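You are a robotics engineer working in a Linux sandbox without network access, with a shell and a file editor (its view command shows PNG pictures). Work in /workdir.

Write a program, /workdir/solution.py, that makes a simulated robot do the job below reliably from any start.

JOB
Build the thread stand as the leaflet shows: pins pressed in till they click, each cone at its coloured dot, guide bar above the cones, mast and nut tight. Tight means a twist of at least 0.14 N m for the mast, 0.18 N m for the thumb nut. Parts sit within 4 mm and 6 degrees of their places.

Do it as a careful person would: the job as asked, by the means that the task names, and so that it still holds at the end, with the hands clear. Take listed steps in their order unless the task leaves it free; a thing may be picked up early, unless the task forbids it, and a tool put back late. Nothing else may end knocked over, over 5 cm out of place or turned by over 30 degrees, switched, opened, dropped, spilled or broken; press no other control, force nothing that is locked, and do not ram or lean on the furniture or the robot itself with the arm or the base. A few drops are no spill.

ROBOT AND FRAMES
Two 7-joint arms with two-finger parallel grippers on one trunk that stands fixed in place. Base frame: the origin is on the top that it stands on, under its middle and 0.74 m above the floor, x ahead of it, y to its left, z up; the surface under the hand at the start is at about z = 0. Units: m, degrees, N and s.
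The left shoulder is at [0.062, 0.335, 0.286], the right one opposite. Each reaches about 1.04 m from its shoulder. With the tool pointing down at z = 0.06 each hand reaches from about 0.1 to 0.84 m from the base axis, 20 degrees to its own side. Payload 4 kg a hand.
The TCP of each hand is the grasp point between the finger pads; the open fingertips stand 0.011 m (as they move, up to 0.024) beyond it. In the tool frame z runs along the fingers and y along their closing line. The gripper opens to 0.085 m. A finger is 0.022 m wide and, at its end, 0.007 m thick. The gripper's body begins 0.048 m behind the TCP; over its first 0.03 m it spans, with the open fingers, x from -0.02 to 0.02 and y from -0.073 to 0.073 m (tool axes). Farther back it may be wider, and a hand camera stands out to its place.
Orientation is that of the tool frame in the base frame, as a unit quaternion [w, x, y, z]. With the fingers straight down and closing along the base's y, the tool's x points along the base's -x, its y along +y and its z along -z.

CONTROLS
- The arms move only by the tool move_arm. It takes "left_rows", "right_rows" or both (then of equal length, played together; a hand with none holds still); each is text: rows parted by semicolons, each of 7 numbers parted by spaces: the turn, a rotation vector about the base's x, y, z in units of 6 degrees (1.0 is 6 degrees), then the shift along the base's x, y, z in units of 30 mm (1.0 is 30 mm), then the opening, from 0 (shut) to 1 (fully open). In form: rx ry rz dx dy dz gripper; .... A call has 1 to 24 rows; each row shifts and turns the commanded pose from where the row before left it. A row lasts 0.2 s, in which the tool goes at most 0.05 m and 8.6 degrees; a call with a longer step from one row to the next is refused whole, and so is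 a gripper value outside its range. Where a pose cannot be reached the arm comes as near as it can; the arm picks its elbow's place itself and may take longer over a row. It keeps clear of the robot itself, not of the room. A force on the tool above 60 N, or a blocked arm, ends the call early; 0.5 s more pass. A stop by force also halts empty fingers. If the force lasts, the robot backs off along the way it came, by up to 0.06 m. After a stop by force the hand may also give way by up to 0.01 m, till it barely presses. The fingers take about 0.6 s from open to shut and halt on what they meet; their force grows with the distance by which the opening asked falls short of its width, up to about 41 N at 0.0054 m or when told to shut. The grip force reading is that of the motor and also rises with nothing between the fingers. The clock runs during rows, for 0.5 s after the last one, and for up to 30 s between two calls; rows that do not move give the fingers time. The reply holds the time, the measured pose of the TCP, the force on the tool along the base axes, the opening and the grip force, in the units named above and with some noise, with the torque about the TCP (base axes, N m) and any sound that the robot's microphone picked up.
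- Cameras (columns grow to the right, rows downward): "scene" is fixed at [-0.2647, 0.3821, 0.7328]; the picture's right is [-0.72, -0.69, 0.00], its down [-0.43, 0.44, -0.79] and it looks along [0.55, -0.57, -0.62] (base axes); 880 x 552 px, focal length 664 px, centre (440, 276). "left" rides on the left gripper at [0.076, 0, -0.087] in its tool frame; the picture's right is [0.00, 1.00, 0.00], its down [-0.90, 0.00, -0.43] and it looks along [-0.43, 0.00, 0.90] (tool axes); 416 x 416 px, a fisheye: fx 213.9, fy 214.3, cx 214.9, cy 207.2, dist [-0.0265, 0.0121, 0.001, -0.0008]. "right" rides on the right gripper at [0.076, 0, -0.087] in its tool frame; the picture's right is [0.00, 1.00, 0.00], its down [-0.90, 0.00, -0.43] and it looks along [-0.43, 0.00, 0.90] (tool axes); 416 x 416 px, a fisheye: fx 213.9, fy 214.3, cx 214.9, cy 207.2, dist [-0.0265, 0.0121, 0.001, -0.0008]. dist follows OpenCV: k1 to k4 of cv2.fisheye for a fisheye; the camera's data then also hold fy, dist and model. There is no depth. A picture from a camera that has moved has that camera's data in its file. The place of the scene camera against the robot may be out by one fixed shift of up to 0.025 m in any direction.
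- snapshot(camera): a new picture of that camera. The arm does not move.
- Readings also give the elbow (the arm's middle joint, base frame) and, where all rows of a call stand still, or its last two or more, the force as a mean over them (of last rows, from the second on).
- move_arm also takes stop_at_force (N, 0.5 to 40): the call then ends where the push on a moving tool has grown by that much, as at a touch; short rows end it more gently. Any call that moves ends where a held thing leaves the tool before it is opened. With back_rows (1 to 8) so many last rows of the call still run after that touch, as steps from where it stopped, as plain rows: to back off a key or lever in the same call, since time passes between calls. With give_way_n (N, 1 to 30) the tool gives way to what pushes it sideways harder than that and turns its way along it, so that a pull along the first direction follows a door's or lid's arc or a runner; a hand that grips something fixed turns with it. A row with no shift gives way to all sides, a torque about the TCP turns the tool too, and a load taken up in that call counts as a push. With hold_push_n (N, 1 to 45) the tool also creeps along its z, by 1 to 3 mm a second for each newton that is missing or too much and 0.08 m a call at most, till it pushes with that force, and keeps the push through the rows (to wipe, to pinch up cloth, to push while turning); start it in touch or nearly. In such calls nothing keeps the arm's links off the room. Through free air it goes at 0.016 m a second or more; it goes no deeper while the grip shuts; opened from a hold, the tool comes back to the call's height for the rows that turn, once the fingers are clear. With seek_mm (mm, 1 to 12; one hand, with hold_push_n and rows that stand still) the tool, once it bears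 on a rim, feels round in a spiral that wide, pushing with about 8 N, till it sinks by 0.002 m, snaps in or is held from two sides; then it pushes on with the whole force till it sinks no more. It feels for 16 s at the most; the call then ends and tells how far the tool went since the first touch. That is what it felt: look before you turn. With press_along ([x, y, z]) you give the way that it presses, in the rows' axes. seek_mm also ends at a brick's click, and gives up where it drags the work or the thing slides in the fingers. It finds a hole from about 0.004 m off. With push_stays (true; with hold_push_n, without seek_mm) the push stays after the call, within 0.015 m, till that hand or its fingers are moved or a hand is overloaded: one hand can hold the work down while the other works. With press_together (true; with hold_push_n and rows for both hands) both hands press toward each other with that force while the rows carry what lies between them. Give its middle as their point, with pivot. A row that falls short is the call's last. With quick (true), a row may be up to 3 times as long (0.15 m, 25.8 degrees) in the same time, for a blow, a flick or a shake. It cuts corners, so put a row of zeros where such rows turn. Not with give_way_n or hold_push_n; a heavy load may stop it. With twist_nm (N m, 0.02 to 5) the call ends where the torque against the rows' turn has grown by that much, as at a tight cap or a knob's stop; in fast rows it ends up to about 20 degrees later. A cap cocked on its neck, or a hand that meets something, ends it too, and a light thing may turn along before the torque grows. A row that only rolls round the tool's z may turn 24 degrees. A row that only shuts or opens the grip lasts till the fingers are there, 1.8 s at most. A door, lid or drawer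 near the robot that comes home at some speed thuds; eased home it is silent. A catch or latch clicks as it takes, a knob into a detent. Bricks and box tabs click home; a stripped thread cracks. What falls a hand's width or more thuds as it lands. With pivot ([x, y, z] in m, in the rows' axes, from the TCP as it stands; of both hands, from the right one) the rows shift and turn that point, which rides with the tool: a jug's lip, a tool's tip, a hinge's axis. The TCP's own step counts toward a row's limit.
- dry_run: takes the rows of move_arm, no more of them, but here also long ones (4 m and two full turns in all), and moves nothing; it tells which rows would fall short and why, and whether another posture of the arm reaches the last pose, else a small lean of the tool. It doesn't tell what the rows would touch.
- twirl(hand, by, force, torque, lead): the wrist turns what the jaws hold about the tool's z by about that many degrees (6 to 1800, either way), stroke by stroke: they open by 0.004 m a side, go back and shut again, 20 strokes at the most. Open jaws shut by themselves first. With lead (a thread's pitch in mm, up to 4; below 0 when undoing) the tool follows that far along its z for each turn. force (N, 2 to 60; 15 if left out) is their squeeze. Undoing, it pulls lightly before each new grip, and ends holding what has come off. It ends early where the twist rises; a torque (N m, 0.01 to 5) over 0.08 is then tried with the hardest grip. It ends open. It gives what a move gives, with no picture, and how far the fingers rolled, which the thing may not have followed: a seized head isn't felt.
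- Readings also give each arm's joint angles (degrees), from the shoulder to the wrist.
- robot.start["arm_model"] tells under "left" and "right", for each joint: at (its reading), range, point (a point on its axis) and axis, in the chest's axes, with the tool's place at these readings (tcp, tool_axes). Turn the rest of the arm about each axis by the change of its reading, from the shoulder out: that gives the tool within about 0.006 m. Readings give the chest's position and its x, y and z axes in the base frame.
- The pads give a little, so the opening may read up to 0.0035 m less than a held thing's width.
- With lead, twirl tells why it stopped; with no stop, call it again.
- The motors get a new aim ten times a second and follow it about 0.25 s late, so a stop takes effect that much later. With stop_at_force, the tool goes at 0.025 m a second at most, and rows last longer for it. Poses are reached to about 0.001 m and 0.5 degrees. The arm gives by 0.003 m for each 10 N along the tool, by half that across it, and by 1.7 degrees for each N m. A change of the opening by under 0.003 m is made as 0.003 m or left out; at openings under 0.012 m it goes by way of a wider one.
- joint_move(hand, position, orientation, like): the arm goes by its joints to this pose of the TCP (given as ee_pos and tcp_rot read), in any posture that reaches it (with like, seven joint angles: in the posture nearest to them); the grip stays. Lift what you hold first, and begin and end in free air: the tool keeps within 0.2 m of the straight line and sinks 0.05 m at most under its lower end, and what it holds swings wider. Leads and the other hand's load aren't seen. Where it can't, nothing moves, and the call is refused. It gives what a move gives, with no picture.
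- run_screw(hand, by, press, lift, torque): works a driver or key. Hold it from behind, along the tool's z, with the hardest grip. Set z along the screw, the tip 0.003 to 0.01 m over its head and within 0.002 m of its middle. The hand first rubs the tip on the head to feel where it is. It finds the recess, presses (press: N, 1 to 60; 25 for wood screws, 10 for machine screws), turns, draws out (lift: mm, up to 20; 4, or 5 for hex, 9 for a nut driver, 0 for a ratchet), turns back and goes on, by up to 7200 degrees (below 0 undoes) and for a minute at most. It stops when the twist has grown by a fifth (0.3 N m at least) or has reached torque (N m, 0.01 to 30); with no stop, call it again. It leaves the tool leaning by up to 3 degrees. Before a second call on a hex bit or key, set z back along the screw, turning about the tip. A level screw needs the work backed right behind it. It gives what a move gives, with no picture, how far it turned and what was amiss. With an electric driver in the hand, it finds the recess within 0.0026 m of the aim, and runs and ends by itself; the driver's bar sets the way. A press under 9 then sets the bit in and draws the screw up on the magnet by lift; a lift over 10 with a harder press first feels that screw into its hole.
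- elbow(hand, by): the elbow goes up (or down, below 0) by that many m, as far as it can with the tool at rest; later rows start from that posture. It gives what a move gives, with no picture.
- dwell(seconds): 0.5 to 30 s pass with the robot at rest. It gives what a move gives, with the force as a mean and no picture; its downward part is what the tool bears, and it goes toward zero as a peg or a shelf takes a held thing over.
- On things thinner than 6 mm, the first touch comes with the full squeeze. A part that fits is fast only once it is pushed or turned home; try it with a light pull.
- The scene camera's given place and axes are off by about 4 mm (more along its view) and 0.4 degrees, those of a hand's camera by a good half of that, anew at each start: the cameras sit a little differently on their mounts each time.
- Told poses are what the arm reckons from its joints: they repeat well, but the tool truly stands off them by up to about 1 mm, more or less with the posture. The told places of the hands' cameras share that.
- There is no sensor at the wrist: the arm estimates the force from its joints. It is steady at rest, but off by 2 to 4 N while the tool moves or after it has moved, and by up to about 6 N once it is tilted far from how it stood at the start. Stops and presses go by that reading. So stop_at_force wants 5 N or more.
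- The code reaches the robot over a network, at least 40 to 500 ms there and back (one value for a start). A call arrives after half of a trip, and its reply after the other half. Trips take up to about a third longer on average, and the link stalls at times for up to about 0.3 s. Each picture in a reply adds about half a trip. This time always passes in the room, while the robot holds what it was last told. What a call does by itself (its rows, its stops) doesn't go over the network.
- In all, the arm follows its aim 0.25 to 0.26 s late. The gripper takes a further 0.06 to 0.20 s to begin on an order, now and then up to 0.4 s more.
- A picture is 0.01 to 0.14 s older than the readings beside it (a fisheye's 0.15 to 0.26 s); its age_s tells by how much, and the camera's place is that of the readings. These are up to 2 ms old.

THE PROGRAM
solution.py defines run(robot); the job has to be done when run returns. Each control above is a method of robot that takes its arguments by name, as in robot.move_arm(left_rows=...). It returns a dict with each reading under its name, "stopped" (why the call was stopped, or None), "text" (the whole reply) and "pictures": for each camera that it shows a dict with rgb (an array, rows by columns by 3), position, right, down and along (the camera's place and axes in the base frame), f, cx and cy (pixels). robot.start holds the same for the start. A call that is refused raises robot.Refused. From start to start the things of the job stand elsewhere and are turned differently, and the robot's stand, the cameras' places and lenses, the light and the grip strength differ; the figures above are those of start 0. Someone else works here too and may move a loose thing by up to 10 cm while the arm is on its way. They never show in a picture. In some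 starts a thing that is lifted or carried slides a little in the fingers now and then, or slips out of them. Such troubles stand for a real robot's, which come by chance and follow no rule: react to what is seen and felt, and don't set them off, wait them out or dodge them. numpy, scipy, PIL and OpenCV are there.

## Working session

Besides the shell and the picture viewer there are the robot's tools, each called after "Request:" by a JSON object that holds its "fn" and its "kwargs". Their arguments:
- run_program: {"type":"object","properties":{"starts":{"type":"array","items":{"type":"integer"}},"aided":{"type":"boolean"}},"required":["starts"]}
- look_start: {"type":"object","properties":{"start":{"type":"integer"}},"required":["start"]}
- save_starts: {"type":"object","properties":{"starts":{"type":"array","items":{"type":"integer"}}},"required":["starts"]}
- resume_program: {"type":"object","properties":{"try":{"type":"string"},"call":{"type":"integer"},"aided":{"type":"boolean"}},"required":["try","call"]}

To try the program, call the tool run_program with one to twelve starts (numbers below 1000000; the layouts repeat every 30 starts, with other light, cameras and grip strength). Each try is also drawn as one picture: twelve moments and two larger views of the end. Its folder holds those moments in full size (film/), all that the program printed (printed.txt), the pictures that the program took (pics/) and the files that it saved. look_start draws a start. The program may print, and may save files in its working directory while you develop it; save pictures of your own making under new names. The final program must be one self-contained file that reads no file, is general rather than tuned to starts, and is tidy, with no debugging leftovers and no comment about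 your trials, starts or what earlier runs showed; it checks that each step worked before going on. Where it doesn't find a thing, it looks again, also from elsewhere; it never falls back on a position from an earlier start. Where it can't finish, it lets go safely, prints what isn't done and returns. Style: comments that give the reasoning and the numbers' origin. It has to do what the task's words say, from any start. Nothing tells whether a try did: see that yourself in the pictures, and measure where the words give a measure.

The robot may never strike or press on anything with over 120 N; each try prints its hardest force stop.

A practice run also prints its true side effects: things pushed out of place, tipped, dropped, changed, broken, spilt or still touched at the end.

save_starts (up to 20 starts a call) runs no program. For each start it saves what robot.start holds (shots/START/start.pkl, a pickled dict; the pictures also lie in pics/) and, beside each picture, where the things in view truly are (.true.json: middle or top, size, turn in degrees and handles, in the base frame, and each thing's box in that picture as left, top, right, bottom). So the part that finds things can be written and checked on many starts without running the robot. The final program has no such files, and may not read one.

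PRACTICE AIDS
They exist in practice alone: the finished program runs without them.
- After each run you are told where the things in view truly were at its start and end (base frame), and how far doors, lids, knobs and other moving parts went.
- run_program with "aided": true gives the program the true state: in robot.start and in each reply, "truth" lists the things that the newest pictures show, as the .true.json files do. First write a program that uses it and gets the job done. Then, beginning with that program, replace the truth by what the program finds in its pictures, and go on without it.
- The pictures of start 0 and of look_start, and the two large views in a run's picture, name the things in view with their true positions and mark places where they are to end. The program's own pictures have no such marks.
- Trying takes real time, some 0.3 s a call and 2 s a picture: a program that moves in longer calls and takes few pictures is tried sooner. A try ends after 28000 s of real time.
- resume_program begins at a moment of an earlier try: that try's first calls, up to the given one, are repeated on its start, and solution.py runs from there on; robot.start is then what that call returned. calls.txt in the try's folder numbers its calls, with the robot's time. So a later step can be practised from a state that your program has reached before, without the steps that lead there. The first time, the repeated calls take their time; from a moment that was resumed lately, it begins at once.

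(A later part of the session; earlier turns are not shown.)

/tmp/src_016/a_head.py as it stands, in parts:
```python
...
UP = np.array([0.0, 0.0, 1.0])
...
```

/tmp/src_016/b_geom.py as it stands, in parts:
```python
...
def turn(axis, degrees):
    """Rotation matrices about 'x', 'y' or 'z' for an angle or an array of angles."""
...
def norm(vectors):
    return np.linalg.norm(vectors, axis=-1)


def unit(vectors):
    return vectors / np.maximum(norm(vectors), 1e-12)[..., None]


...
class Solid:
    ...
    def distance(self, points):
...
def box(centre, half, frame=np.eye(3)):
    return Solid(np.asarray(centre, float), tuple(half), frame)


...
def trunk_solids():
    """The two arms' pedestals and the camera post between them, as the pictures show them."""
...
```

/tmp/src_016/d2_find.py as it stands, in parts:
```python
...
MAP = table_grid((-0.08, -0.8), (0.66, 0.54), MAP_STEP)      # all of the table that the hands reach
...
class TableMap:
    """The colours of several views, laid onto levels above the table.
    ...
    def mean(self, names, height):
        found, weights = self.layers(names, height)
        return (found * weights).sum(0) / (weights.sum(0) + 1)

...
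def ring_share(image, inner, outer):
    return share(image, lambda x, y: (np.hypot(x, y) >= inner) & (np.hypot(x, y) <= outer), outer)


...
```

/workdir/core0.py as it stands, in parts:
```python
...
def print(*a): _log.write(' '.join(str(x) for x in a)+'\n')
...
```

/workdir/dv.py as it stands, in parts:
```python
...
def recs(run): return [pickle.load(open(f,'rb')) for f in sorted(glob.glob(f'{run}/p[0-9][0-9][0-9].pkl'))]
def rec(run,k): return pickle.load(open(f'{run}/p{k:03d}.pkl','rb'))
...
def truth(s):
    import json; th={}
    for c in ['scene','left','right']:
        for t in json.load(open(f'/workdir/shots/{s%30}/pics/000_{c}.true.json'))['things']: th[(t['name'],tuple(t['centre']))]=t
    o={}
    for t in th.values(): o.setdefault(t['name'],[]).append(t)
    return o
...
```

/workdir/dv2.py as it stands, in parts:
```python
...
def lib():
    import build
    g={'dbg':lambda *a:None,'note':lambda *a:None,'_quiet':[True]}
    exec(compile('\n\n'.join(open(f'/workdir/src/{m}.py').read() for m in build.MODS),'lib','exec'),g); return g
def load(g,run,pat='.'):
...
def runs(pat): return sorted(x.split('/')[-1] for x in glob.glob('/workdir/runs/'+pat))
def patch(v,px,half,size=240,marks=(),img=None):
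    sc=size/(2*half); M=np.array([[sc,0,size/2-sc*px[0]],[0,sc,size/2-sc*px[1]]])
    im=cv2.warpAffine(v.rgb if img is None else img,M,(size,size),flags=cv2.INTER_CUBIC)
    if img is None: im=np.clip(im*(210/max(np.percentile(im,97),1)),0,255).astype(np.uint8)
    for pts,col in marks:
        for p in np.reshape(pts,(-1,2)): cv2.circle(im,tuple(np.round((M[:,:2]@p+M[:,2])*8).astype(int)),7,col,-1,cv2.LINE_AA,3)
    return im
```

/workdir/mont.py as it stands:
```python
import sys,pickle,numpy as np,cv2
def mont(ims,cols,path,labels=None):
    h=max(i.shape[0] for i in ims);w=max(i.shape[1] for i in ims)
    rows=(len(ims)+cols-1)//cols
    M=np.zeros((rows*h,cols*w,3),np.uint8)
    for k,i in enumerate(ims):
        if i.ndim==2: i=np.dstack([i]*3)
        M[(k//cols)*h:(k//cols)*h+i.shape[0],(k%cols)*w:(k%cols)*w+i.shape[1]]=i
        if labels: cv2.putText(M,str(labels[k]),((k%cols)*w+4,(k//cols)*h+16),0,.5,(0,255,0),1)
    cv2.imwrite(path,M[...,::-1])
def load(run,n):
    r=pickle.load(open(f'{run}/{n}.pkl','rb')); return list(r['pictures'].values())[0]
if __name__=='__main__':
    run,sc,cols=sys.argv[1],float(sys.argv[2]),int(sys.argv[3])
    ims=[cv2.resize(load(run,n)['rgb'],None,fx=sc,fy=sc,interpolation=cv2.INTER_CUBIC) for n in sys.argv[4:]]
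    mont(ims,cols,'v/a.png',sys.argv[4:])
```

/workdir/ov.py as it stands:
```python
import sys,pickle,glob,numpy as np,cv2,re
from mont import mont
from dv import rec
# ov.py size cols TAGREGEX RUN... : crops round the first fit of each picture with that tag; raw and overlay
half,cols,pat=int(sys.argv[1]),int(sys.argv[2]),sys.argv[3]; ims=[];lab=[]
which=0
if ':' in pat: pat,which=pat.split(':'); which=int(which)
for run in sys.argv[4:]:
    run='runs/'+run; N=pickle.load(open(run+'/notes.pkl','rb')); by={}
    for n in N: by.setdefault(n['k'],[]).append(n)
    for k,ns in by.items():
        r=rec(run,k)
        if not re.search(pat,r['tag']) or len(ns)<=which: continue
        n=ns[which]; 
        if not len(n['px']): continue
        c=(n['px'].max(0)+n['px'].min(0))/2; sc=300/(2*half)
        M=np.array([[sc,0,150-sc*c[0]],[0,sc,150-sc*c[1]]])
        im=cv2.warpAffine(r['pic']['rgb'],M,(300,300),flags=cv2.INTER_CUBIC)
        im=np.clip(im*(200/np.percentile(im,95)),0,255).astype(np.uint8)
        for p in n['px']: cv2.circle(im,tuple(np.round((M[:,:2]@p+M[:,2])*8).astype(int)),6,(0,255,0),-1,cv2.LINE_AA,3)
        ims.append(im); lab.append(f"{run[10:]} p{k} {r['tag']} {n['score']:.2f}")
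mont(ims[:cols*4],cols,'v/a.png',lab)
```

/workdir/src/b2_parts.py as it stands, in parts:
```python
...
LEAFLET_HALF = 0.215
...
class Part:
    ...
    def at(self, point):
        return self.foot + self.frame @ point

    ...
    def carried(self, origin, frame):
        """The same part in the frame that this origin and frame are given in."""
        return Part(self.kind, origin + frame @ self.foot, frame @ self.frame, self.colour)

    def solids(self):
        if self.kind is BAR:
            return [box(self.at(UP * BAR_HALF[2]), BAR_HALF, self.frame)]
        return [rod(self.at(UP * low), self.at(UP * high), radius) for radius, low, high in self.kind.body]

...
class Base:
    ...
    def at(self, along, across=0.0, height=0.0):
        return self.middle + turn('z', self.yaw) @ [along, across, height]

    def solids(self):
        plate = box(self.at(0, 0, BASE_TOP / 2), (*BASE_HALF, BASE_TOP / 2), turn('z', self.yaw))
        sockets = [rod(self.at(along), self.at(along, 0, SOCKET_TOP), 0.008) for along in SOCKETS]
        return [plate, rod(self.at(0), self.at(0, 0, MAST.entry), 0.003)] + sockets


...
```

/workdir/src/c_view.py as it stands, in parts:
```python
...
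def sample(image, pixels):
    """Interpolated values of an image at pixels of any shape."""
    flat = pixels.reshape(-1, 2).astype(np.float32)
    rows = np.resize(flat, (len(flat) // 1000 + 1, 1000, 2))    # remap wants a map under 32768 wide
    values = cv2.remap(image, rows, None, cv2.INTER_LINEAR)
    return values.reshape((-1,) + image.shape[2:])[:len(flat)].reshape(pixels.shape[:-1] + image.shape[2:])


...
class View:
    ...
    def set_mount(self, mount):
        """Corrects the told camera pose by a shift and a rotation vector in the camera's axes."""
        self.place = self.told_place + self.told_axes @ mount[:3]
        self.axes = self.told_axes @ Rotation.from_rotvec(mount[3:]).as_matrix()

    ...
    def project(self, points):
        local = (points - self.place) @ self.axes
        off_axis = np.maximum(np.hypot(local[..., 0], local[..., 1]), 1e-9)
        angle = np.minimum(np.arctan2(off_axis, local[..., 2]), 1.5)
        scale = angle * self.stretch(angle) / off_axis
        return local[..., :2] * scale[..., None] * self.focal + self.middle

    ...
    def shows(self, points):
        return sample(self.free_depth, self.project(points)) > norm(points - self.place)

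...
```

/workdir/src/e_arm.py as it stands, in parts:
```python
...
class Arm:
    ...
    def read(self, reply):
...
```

View /workdir/v/a.png

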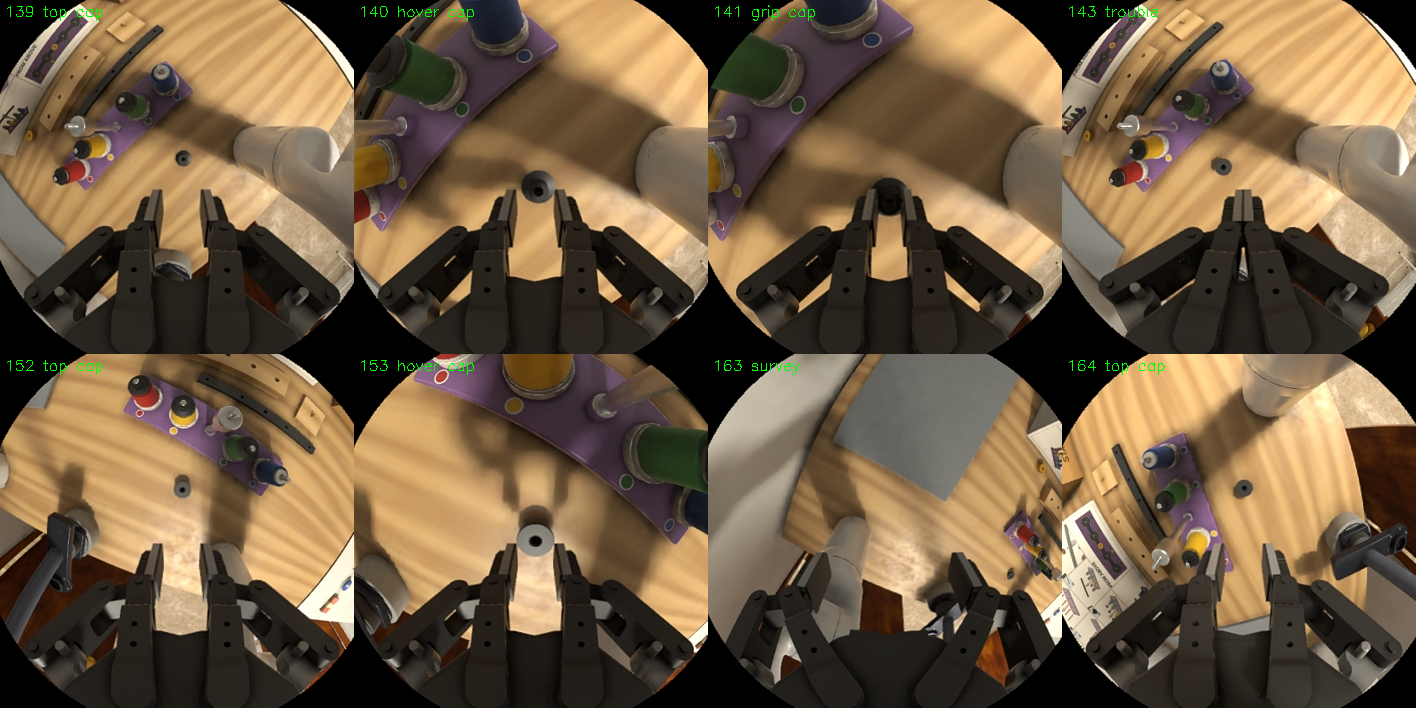

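```bash
cd /workdir && grep -n -A0 -E "^(hover|width|touch|done|plan|=====|TROUBLE)" runs/017_start5/log.txt | sed -n '/cap at socket 4/,/===== bar/p' | cut -c1-120; python3 ov.py 150 4 "(high|over) bar" 017_start13 017_start28 017_start0 017_start3
```

```text
813:===== cap at socket 4
814:plan 28.609 left 7.5803 [ 0.156 -0.216  0.   ]
--
821:hover cap 0.3781 [-2.605  -1.3839] 0.0
--
825:width cap 17.8
--
829:TROUBLE the part slipped out of the fingers
--
873:plan 31.0189 left 8.0079 [ 0.174 -0.182  0.   ]
--
880:hover cap 0.3353 [ 1.5854 -0.0793] 0.0
--
883:TROUBLE the fingers met something on the way to the cap
--
926:plan 30.0897 left 8.0079 [ 0.174 -0.182  0.   ]
--
933:hover cap 0.2399 [0.1583 5.3806] 0.0
--
937:width cap 15.9
--
951:touch cap [ 3.15000e-01 -5.65000e-02  9.11094e+01] [-0.4 -0.6  0.5] False
--
958:done cap 0.3043 [1.2829 0.    ] 0.0
959:===== bar
```

View /workdir/v/a.png

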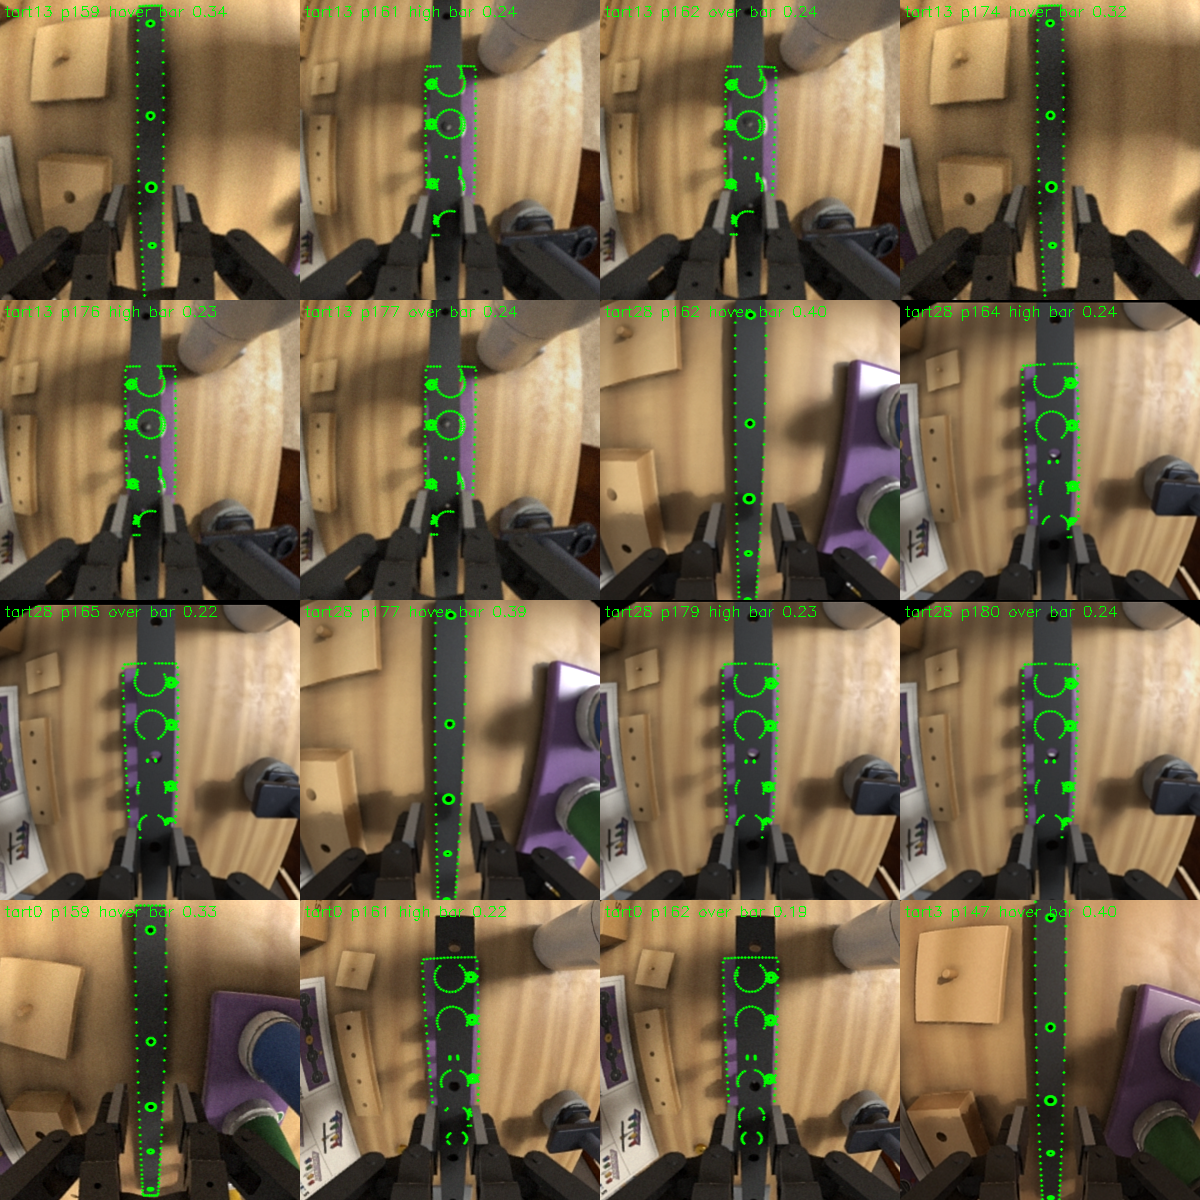

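```bash
cd /workdir && cat > /tmp/t2.py <<'E'
import sys; sys.path.insert(0,'/workdir')
from dv2 import *
ims=[];lab=[]
for run,k in [(0,119),(2,142),(4,72),(4,142),(28,129),(5,72),(0,168),(1,74)]:
    run=f'/workdir/runs/017_start{run}'; N=[n for n in pickle.load(open(run+'/notes.pkl','rb')) if n['k']==k][0]; r=dv.rec(run,k)
    class V: rgb=r['pic']['rgb']
    px=N['px']; ims.append(patch(V,(px.max(0)+px.min(0))/2,max(px.max(0)-px.min(0))/2+8,360,[(px,(0,255,0))])); lab.append(f"{k} {r['tag']} {N['score']:.2f}")
mont(ims,4,'/workdir/v/a.png',lab)
E
python3 /tmp/t2.py
```

```text
(no output)
```

View /workdir/v/a.png

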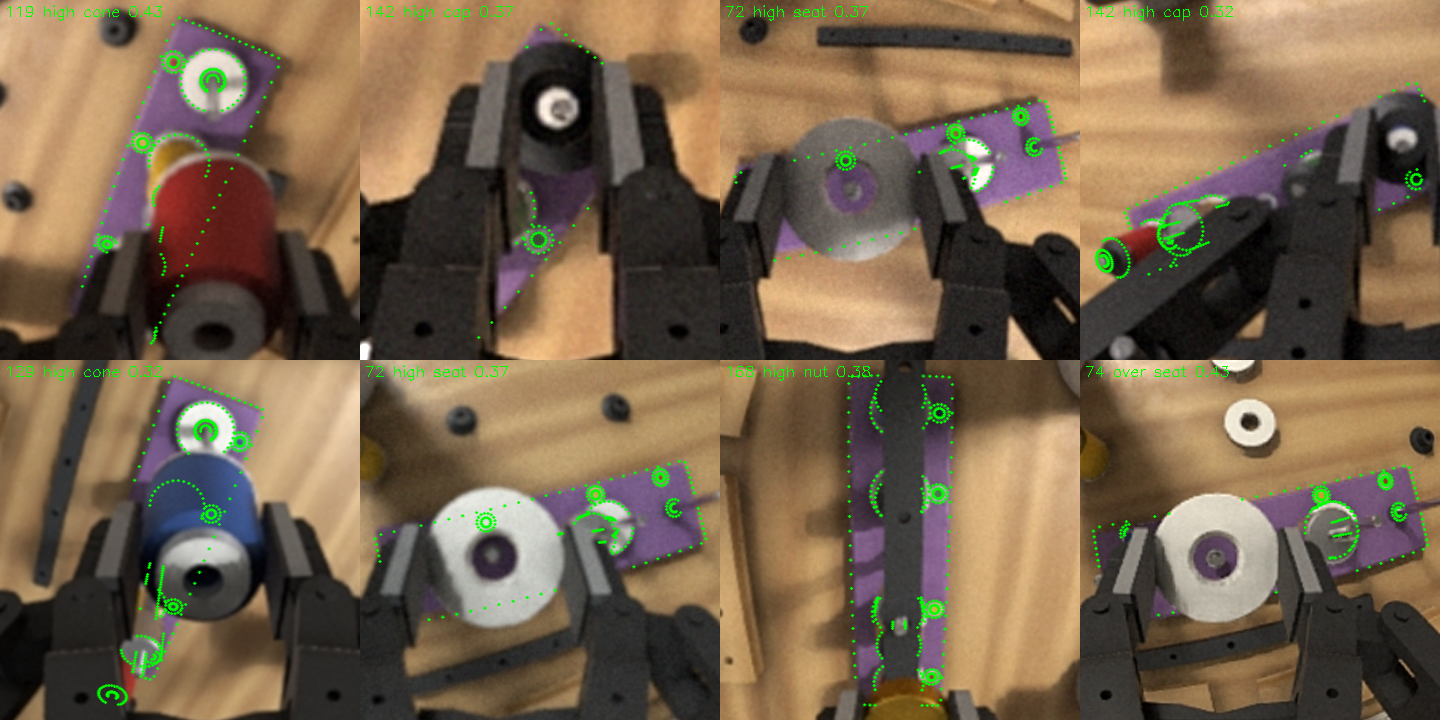

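```bash
cd /workdir && cat > /tmp/t3.py <<'E'
import sys; sys.path.insert(0,'/workdir')
from dv2 import *
import collections
g=lib(); globals().update({k:v for k,v in g.items() if not k.startswith('__')})
D=[]
for run in runs('017_*'):
    V=load(g,run,'^(hover|grip|high|over|free|done|top)')
    L=open(f'/workdir/runs/{run}/log.txt').read().split('\n')
    calls={}
    for l in L:
        m=re.match(r'  #(\d+) move_arm .* p=\[(.*?)\] F=\[(.*?)\] w=([\d.]+)',l)
        if m: calls[int(m[1])]=(np.array(eval(m[2])),np.array(eval(m[3])),float(m[4]))
    for i,v in enumerate(V):
        if v.tag.startswith('free') and V[i-1].tag.startswith('over'):
            o=V[i-1]; w=o.width
            last=[c for n,c in sorted(calls.items()) if o.call<n<v.call and c[2]<w+.003][-1]
            step=v.done[-1]
            foot=o.held.carried(last[0],o.tool).foot
            D.append(dict(run=run,k=o.k,kind=step.kind.name,along=step.along,foot=foot,F=last[1],tool=o.tool,base=(v.base.middle,v.base.yaw),hand=o.hand))
pickle.dump(D,open('/tmp/D.pkl','wb'))
S=collections.defaultdict(list)
for d in D:
    c=unit(d['tool'][:,1]*[1,1,0]); Y=np.column_stack([np.cross(c,UP),c,UP])
    S[d['kind']].append(np.r_[(d['foot']-Base(*d['base']).at(d['along']))@Y*1000,d['F']@Y,np.degrees(np.arcsin(d['tool'][2,0]))])
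for k,v in S.items(): v=np.array(v); print(k,len(v),'mean',v.mean(0).round(2),'sd',v.std(0).round(2))
print(np.array(S['pin']).round(1)[:,[0,1,3,4,6]].T.tolist())
E
python3 /tmp/t3.py
```

```text
mast 10 mean [-2.000e-02 -1.500e-01  6.864e+01  1.500e-01 -4.400e-01 -5.600e-01
  2.390e+00] sd [0.78 0.52 0.48 1.25 1.22 1.16 4.75]
pin 40 mean [ 0.07  0.05 16.41 -0.54 -0.44  9.75  1.49] sd [0.89 0.51 0.5  1.73 2.12 1.58 4.77]
seat 40 mean [ 0.16 -0.05 29.99  0.11 -0.24 -0.88 36.92] sd [0.73 0.58 0.33 1.33 1.66 1.89 2.81]
cone 40 mean [ 1.000e-02 -2.000e-02  6.341e+01  3.600e-01 -0.000e+00 -7.300e-01
 -2.710e+00] sd [ 0.38  0.34  7.27  1.39  1.51  1.62 19.28]
cap 40 mean [-8.0000e-02  6.0000e-02  1.0459e+02  1.7000e-01 -2.0000e-02 -1.0200e+00
  1.7800e+00] sd [ 0.41  0.3   0.4   1.29  1.13  1.41 11.21]
bar 9 mean [-1.4000e-01 -1.6000e-01  1.7924e+02  2.7000e-01  4.7000e-01 -1.2200e+00
  3.9500e+00] sd [0.65 0.85 0.32 0.84 1.42 1.2  5.67]
nut 9 mean [-5.000e-02 -1.200e-01  2.001e+02 -1.700e-01 -1.000e-01 -9.800e-01
  0.000e+00] sd [0.4  0.18 0.27 1.35 0.95 1.66 0.18]
[[-1.0, -0.6, -1.4, 0.1, 0.6, -0.7, 2.4, 1.5, 0.6, -1.2, -0.2, -0.2, -0.5, -0.5, 0.3, -0.6, -0.1, 1.5, 0.2, 0.4, -1.2, 0.7, 0.4, 0.0, 0.1, 1.0, 0.8, -0.1, 0.6, -1.4, -0.3, 0.3, -0.5, 0.8, 1.4, -0.5, -0.9, 1.5, 0.6, -1.4], [-0.4, 0.6, -0.0, 1.0, -0.8, 0.5, 0.5, -0.2, -0.5, -0.3, 0.7, 0.5, 0.9, -0.2, 0.0, -0.4, -0.9, 0.6, -0.5, 0.1, -0.5, -0.2, -0.5, 0.5, -0.6, 0.2, -0.8, 0.3, 0.3, -0.4, 0.4, 0.1, -0.7, 0.7, 0.5, 0.5, 0.0, -0.1, 0.3, 0.8], [-1.8, -1.9, -2.3, -1.9, -1.1, 0.9, -2.5, -1.4, -2.9, 3.9, -0.2, 1.7, -1.1, 0.6, -0.5, 1.2, -0.4, -0.9, -2.4, -0.8, -1.2, -0.9, -0.7, 1.4, -2.5, 0.1, -2.1, 2.2, -1.6, -1.9, -0.1, -3.5, 1.6, 0.3, -0.3, 1.8, 2.2, -1.7, -3.3, 2.4], [2.8, -1.0, 2.4, -1.7, 1.9, -1.8, -1.7, -2.6, 2.3, 0.0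, -3.5, -0.8, -2.7, 0.0, 1.3, 2.2, 3.2, -3.0, 1.6, -1.9, 2.7, -4.1, 1.0, -5.2, 1.1, -2.5, 0.4, -1.9, -1.0, 1.3, -0.8, 1.6, 1.2, -1.0, -0.3, -2.6, 1.3, -3.2, -2.0, -1.0], [0.1, 0.0, -0.3, 0.0, 0.1, 0.1, 0.1, 11.5, 11.8, 0.2, -12.1, 0.1, -0.1, -0.2, -0.2, 0.2, -0.1, 0.1, -0.1, 12.2, 0.2, 0.0, -0.3, 0.2, 0.1, 0.0, -0.2, 12.0, -0.3, 0.2, 0.2, -0.3, -0.1, 0.1, 0.2, 11.8, 0.1, 0.1, 0.0, 12.2]]
```

```bash
cd /workdir && python3 lg.py 017_start13 514 525 | cut -c1-230; grep -E "^(loose|plan|hover|mast|   peak|   next|TROUBLE)" runs/017_start15/log.txt | grep -A2 -E "^(mast|plan)" | cut -c1-150 | head -24; python3 - <<'E'
from dv2 import *
ims=[];lab=[]
for run,ks in [('13',[97,98]),('5',[165,166,168,169,170]),('15',[31])]:
    for k in ks:
        r=dv.rec('runs/017_start'+run,k); ims.append(cv2.resize(r['pic']['rgb'][90:330,95:335],None,fx=1.45,fy=1.45)); lab.append(f"{run} {k} {r['tag']}")
mont(ims,4,'v/a.png',lab)
E
```

```text
  #514 snap p096 left done cone real=974
done cone 0.5441 [0.6327 0.2531] 0.0
===== green cone at socket 3
plan 33.5047 left 8.2497 [ 0.22  -0.332  0.   ]
  #515 {left: 1x[0.56]} | t=826.3 p=[0.1581, -0.184, 0.2749] F=[-0.4, 3.2, 0.5] w=0.0487 g=0.2 J=[61.8, 46.5, -3.1, 52.9, -26.7, 102.5, -54.1] stop=None []
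  #516 joint_move {hand: left, like: [75.0, 46.0, 0.0, 44.1, -3.2, 78.3, 15.4]} | t=830.5 p=[0.2207, -0.3304, 0.2748] F=[0.4, 1.2, 0.2] w=0.0487 g=0.0 J=[74.0, 46.2, -1.9, 43.9, -2.0, 78.5, 14.9] stop=None []
  #517 dry {'left': '6x[0.00 0.00 -1.22 0.56]'} every row is in reach
  #519 snap p097 left top cone real=982
  #520 {left: 5x[0.00 0.00 -1.12 0.56]} | t=833.3 p=[0.2201, -0.3305, 0.1068] F=[1.2, -1.0, 2.4] w=0.0487 g=0.0 J=[73.7, 52.4, -2.8, 62.6, -0.9, 53.5, 15.2] stop=None []
  #522 snap p098 left hover cone real=985
hover cone 0.5575 [-0.1636 -1.1453] 0.0
  #523 {left: 1x[0 -0.03 0.00 0.56]} | t=835.3 p=[0.2192, -0.3309, 0.1068] F=[1.6, -1.2, 0.6] w=0.0487 g=0.0 J=[73.8, 52.5, -2.7, 62.5, -0.9, 53.6, 15.1] stop=None []
  #524 {left: 13x[0.00 0.00 -0.13 0.56], stop_at_force: 6} | t=836.6 p=[0.2197, -0.3317, 0.1001] F=[1.3, 1.6, 1.7] w=0.0487 g=0.0 J=[74.3, 53.0, -1.5, 62.7, -2.2, 52.9, 15.9] stop=stopped in row 4 (left hand): the force on the too
TROUBLE the fingers met something on the way to the cone
mast 
   peak 0.8272 [ 0.402 -0.394]
   next 0.5061 [ 0.234 -0.488]
--
mast 
   peak 0.6748 [ 0.336 -0.512]
   next 0.5114 [0.176 0.066]
--
plan 116.255 right 28.7942 [ 0.336 -0.512  0.012]
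hover mast 0.2451 [-1.6198  2.3911] 0.0
TROUBLE the fingers did not close on the mast
--
mast 
   peak 0.5513 [ 0.344 -0.526]
   next 0.5419 [ 0.114 -0.572]
--
plan 117.4781 right 13.6909 [ 0.344 -0.526  0.012]
hover mast 0.206 [ 4.6852 -8.5391] 0.0
TROUBLE the mast is no longer where it was
--
mast 
   peak 0.6433 [ 0.348 -0.51 ]
   next 0.4906 [0.068 0.078]
--
```

View /workdir/v/a.png

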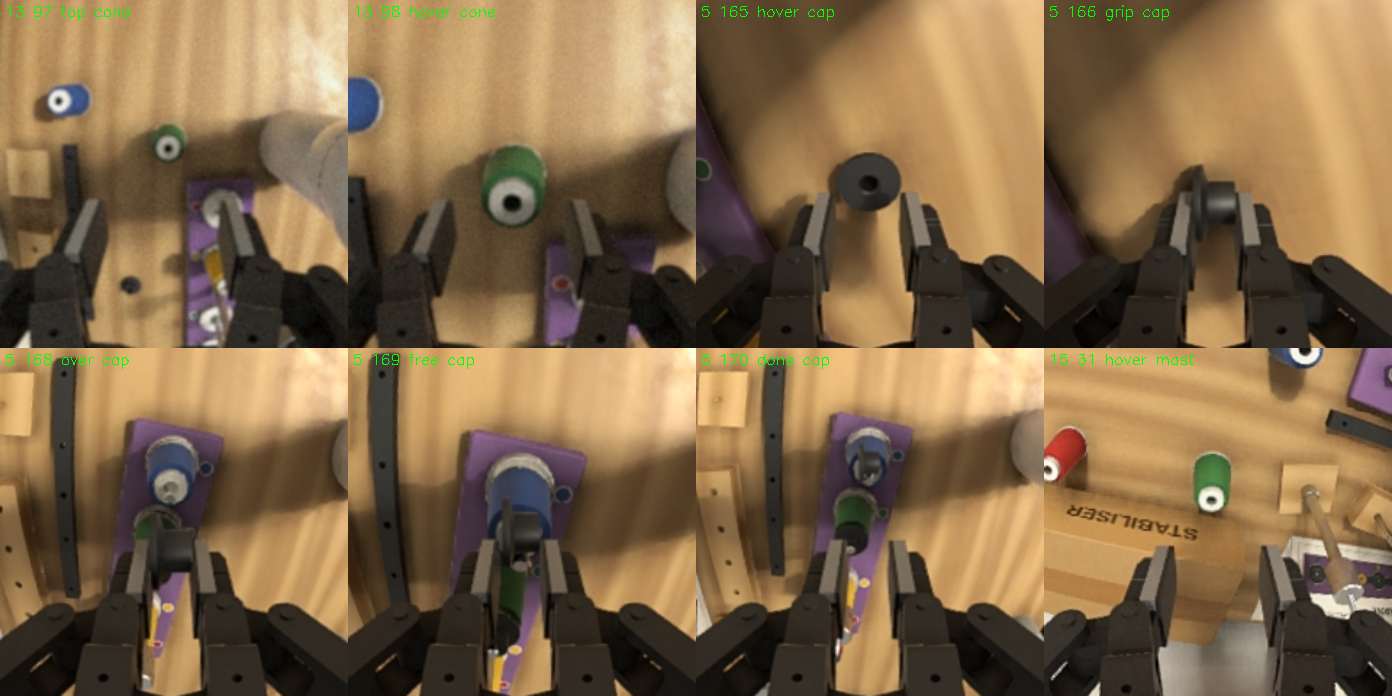

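```bash
cd /workdir && cat >> dv2.py <<'E'
def surveys(g,run):
    "groups of survey views, with the cameras' final calibration; .base/.done/.leaflet as the program then had them"
    R=dv.recs('/workdir/runs/'+run); last=pickle.loads(R[-1]['ctx']); V=load(g,run,'^survey'); out=[]
    cams={}
    for h in ('left','right'):
        cams[h]=g['Camera'](); cams[h].mount=last['mount'][h]; cams[h].wood=last['wood'][h]
    for v in V:
        v.camera=cams[v.hand]; v.set_mount(v.camera.mount)
        if out and out[-1][-1].k==v.k-1 and not (out[-1][-1].hand=='left' and v.hand=='right'): out[-1].append(v)
        else: out.append([v])
    for S in out:
        nxt=[r for r in R[S[-1].k+1:] if not r['tag'].startswith(('cal','survey'))]
        c=pickle.loads(nxt[0]['ctx']) if nxt else last
        S[0].base=g['Base'](*c['base']); S[0].leaflet=c['leaflet']
    return out
def true_pins(run):
    t=dv.truth(int(run.split('start')[1]))['spool pin'][0]; c=np.array(t['centre']); a=np.radians(t['yaw']); d=np.array([-np.sin(a),np.cos(a),0]); d=d*-np.sign(d[1])
    return np.array([[c[0],c[1],0]+.05*i*d for i in range(4)])
E
cat > /tmp/t4.py <<'E'
import sys; sys.path.insert(0,'/workdir')
from dv2 import *
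g=lib(); globals().update({k:v for k,v in g.items() if not k.startswith('__')})
def top_scores(views,height,radius,far):
    pts=MAP+height*UP; discs=[];con=[];ok=[]
    for v in views:
        t=sample(v.tint,v.project(pts)); d=norm(pts-v.place)
        disc=ring_share(t,0,.7*radius); ring=ring_share(t,radius+.003,radius+.007)
        discs.append(disc); con.append(disc-ring); ok.append(v.shows(pts)&(d<far))
    discs,con,ok=map(np.array,(discs,con,ok))
    A=np.where(ok,discs,1).min(0); B=np.sort(np.where(ok,con,0),0)[-2:].mean(0); B2=np.sort(np.where(ok,con,0),0)[-2]
    M=np.where(ok,con,0).sum(0)/np.maximum(ok.sum(0),2)
    return A,B,B2,M,ok.sum(0)
for run in runs('017_*'):
    for S in surveys(g,run):
        if S[0].done: continue
        edge,frame=S[0].leaflet[0],turn('z',S[0].leaflet[1])
        taken=trunk_solids()+S[0].base.solids()+[box(edge+frame@[.1,0,0],(.1,LEAFLET_HALF,.1),frame)]
        free=np.all([s.distance(MAP+.006*UP)>.008 for s in taken],0)
        tm=np.array(dv.truth(int(run.split('start')[1]))['mast'][0]['centre'])*[1,1,0]
        line=f'{run[9:]:3s} {len(S)}'
        for T,h,r,far in [(true_pins(run),.101,.004,.5),([tm],.162,.0125,.6)]:
            A,B,B2,M,n=top_scores(S,h,r,far)
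            near=[norm(MAP-t)<.004 for t in T]; other=free&~np.any([norm(MAP-t)<.02 for t in T],0)
            line+=' || n=%d'%min(n[m].min() for m in near)
            for sc in (np.minimum(A,B),np.minimum(A,B2),np.minimum(A,M)):
                line+=' | %3.0f %3.0f'%(min(sc[m].max() for m in near)*1000,sc[other].max()*1000)
        print(line)
E
python3 /tmp/t4.py
```

```text
0   8 || n=4 |  62 144 |  62  81 |  62 144 || n=5 | 164 129 | 164 122 | 132 117
1   8 || n=4 |  50 109 |  50  96 |  50 104 || n=6 | 160 137 | 159 116 | 142 137
13  8 || n=4 |  41 145 |  41  77 |  41 145 || n=5 | 148 130 | 148  89 | 141 130
15  8 || n=4 |  16 105 |  16  86 |  16 105 || n=4 | 156 108 | 156 103 | 156 102
15  4 || n=1 |  21 109 |   0 102 |  21 109 || n=1 | 117 148 |  69  95 | 117 148
15  4 || n=0 |  24 122 |   0 103 |  24 122 || n=2 | 140 176 |  79  98 | 140 176
15  4 || n=1 |  14 117 |   0  90 |  14 117 || n=1 |  35 142 |   0  88 |  35 142
2   8 || n=5 |  70 127 |  70 122 |  70 127 || n=4 | 175 130 | 175 122 | 175 123
22  8 || n=4 |  83 254 |  69 230 |  44 254 || n=6 | 195 309 | 194 292 | 144 271
22  5 || n=1 |  22 271 |   0 139 |  22 271 || n=3 | 196 224 | 191 220 | 161 224
22  4 || n=1 |  52 309 |   0 285 |  52 309 || n=2 | 129 280 |  62 210 | 129 280
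22  4 || n=0 |   0 232 |   0 164 |   0 232 || n=2 | 156 280 | 103 263 | 156 280
23  8 || n=4 |  34  99 |  34  85 |  34  98 || n=4 | 156 115 | 156 115 | 145  95
28  8 || n=4 |  66 115 |  66  96 |  66 115 || n=5 | 177 123 | 177 121 | 176 114
3   8 || n=4 |  50 109 |  50 109 |  50 102 || n=3 | 198 127 | 198 102 | 172 127
4   8 || n=4 |  56 123 |  56 110 |  56 111 || n=6 | 158 123 | 158 103 | 133 123
5   8 || n=4 |  46  94 |  46  71 |  46  94 || n=3 | 181 115 | 181 103 | 159  91
8   8 || n=4 |  62 103 |  62  90 |  62 103 || n=4 | 156 177 | 156 121 | 150 177
```

```bash
cd /workdir && grep -h "^leaflet" runs/017_start{15,22,0}/log.txt; grep -h "^loose" runs/017_start{15,22}/log.txt | cut -c1-620 | sed -n '1p;5p'; grep -E "snap|joint_move" runs/017_start15/log.txt | sed -n '/p023/,/p027/p' | cut -c1-170; cat > /tmp/t5.py <<'E'
import sys; sys.path.insert(0,'/workdir')
from dv2 import *
g=lib(); globals().update({k:v for k,v in g.items() if not k.startswith('__')})
ims=[];lab=[]
for run in ['017_start15','017_start13','017_start22']:
    S=surveys(g,run)[0]; T=true_pins(run)+.101*UP; c=T.mean(0)
    S=sorted([v for v in S if v.shows(c[None])[0]],key=lambda v:norm(v.place-c))[:4]
    for v in S:
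        ims.append(patch(v,v.project(c),75,340,[(v.project(T+[.0,0,0])+[7,0],(255,0,0))])); lab.append(f'{run[9:]} p{v.k} d={norm(v.place-c):.2f}')
mont(ims,4,'/workdir/v/a.png',lab)
E
python3 /tmp/t5.py
```

```text
leaflet 0.5274702 [0.184 0.204 0.   ] 0.0
leaflet 0.49868453 [ 0.248 -0.8    0.   ] -4.0
leaflet 0.613802 [ 0.472 -0.076  0.   ] 0.0
loose [('bar', '', [0.314, -0.262]), ('cone', 'red', [0.4, -0.666]), ('cone', 'yellow', [0.088, -0.434]), ('cone', 'green', [0.404, -0.502]), ('cone', 'blue', [0.254, -0.46]), ('seat', '', [0.124, 0.08]), ('seat', '', [0.128, -0.236]), ('seat', '', [0.072, -0.152]), ('seat', '', [0.468, -0.308]), ('cap', '', [0.42, 0.02]), ('cap', '', [0.156, -0.138]), ('cap', '', [0.12, -0.078]), ('cap', '', [0.502, -0.244]), ('nut', '', [0.392, -0.078]), ('mast', '', [0.402, -0.394]), ('pin', '', [0.429, -0.152]), ('pin', '', [0.4212, -0.2014]), ('pin', '', [0.4134, -0.2508]), ('pin', '', [0.4055, -0.3002])]
loose [('bar', '', [0.374, -0.184]), ('cone', 'red', [0.286, -0.486]), ('cone', 'yellow', [0.318, -0.278]), ('cone', 'green', [0.378, -0.44]), ('cone', 'blue', [0.366, -0.376]), ('seat', '', [0.138, 0.132]), ('seat', '', [0.304, 0.206]), ('seat', '', [0.33, 0.118]), ('seat', '', [0.178, -0.044]), ('cap', '', [0.268, -0.08]), ('cap', '', [0.302, -0.026]), ('cap', '', [0.468, 0.238]), ('cap', '', [0.246, 0.038]), ('nut', '', [0.428, 0.102]), ('mast', '', [0.446, -0.236]), ('pin', '', [0.439, 0.03]), ('pin', '', [0.439, -0.02]), ('pin', '', [0.439, -0.07]), ('pin', '', [0.439, -0.12])]
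  #92 snap p023 right cal0.14 real=233
  #95 snap p024 right trouble real=254
  #97 snap p025 left trouble real=258
  #99 joint_move {hand: right, position: [0.2292, -0.3209, 0.2885], orientation: [-0.0493, 0.8585, 0.5096, 0.0291], like: [-2.1, -18.0, 4.5, 124.6, -5.3, 74.2, 69.2]} | t
  #100 joint_move {hand: right, position: [0.1241, -0.476, 0.313], orientation: [0.0, 0.9239, -0.3827, 0.0], like: [-66.3, -20.8, -0.0, 121.2, -0.0, 79.6, 21.3]} | t=199.
  #102 snap p026 right survey real=272
  #103 joint_move {hand: right, position: [0.2485, -0.342, 0.3172], orientation: [-0.0503, 0.8018, 0.5952, 0.0182], like: [-3.7, -14.4, 6.3, 116.9, -4.0, 80.2, 83.7]} | t
  #104 joint_move {hand: right, position: [0.2139, -0.1197, 0.313], orientation: [0.0, 0.0, 1.0, 0.0], like: [53.8, -5.8, -0.0, 111.0, -0.0, 74.9, 126.2]} | t=208.9 p=[0.
  #106 snap p027 right survey real=282
```

View /workdir/v/a.png

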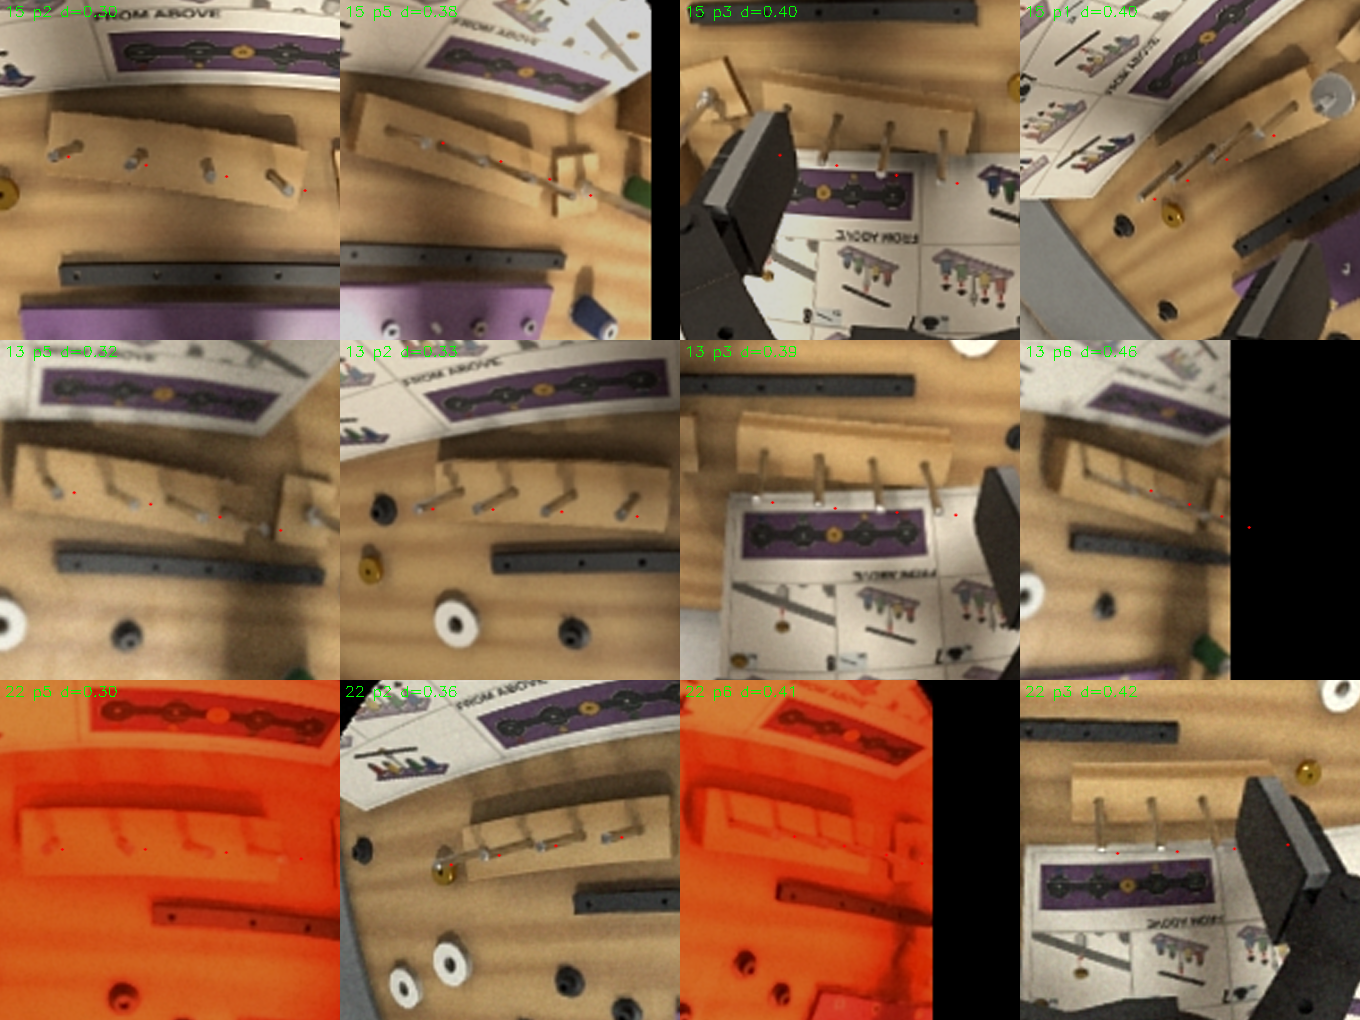

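```bash
cd /workdir && cat > /tmp/t6.py <<'E'
import sys; sys.path.insert(0,'/workdir')
from dv2 import *
g=lib(); globals().update({k:v for k,v in g.items() if not k.startswith('__')})
ims=[];lab=[]
for run in ['017_start15','017_start22','017_start0','017_start4']:
    S=surveys(g,run)[0]; t=TableMap(S)
    im=np.dstack([t.mean(('purple','blue'),0.),t.mean(('white',),0.),t.mean(('grey',),0.)])
    ims.append((im[::-1,::-1]*255).astype(np.uint8)); lab.append(run)
mont(ims,2,'/workdir/v/a.png',lab)
E
python3 /tmp/t6.py
```

```text
(no output)
```

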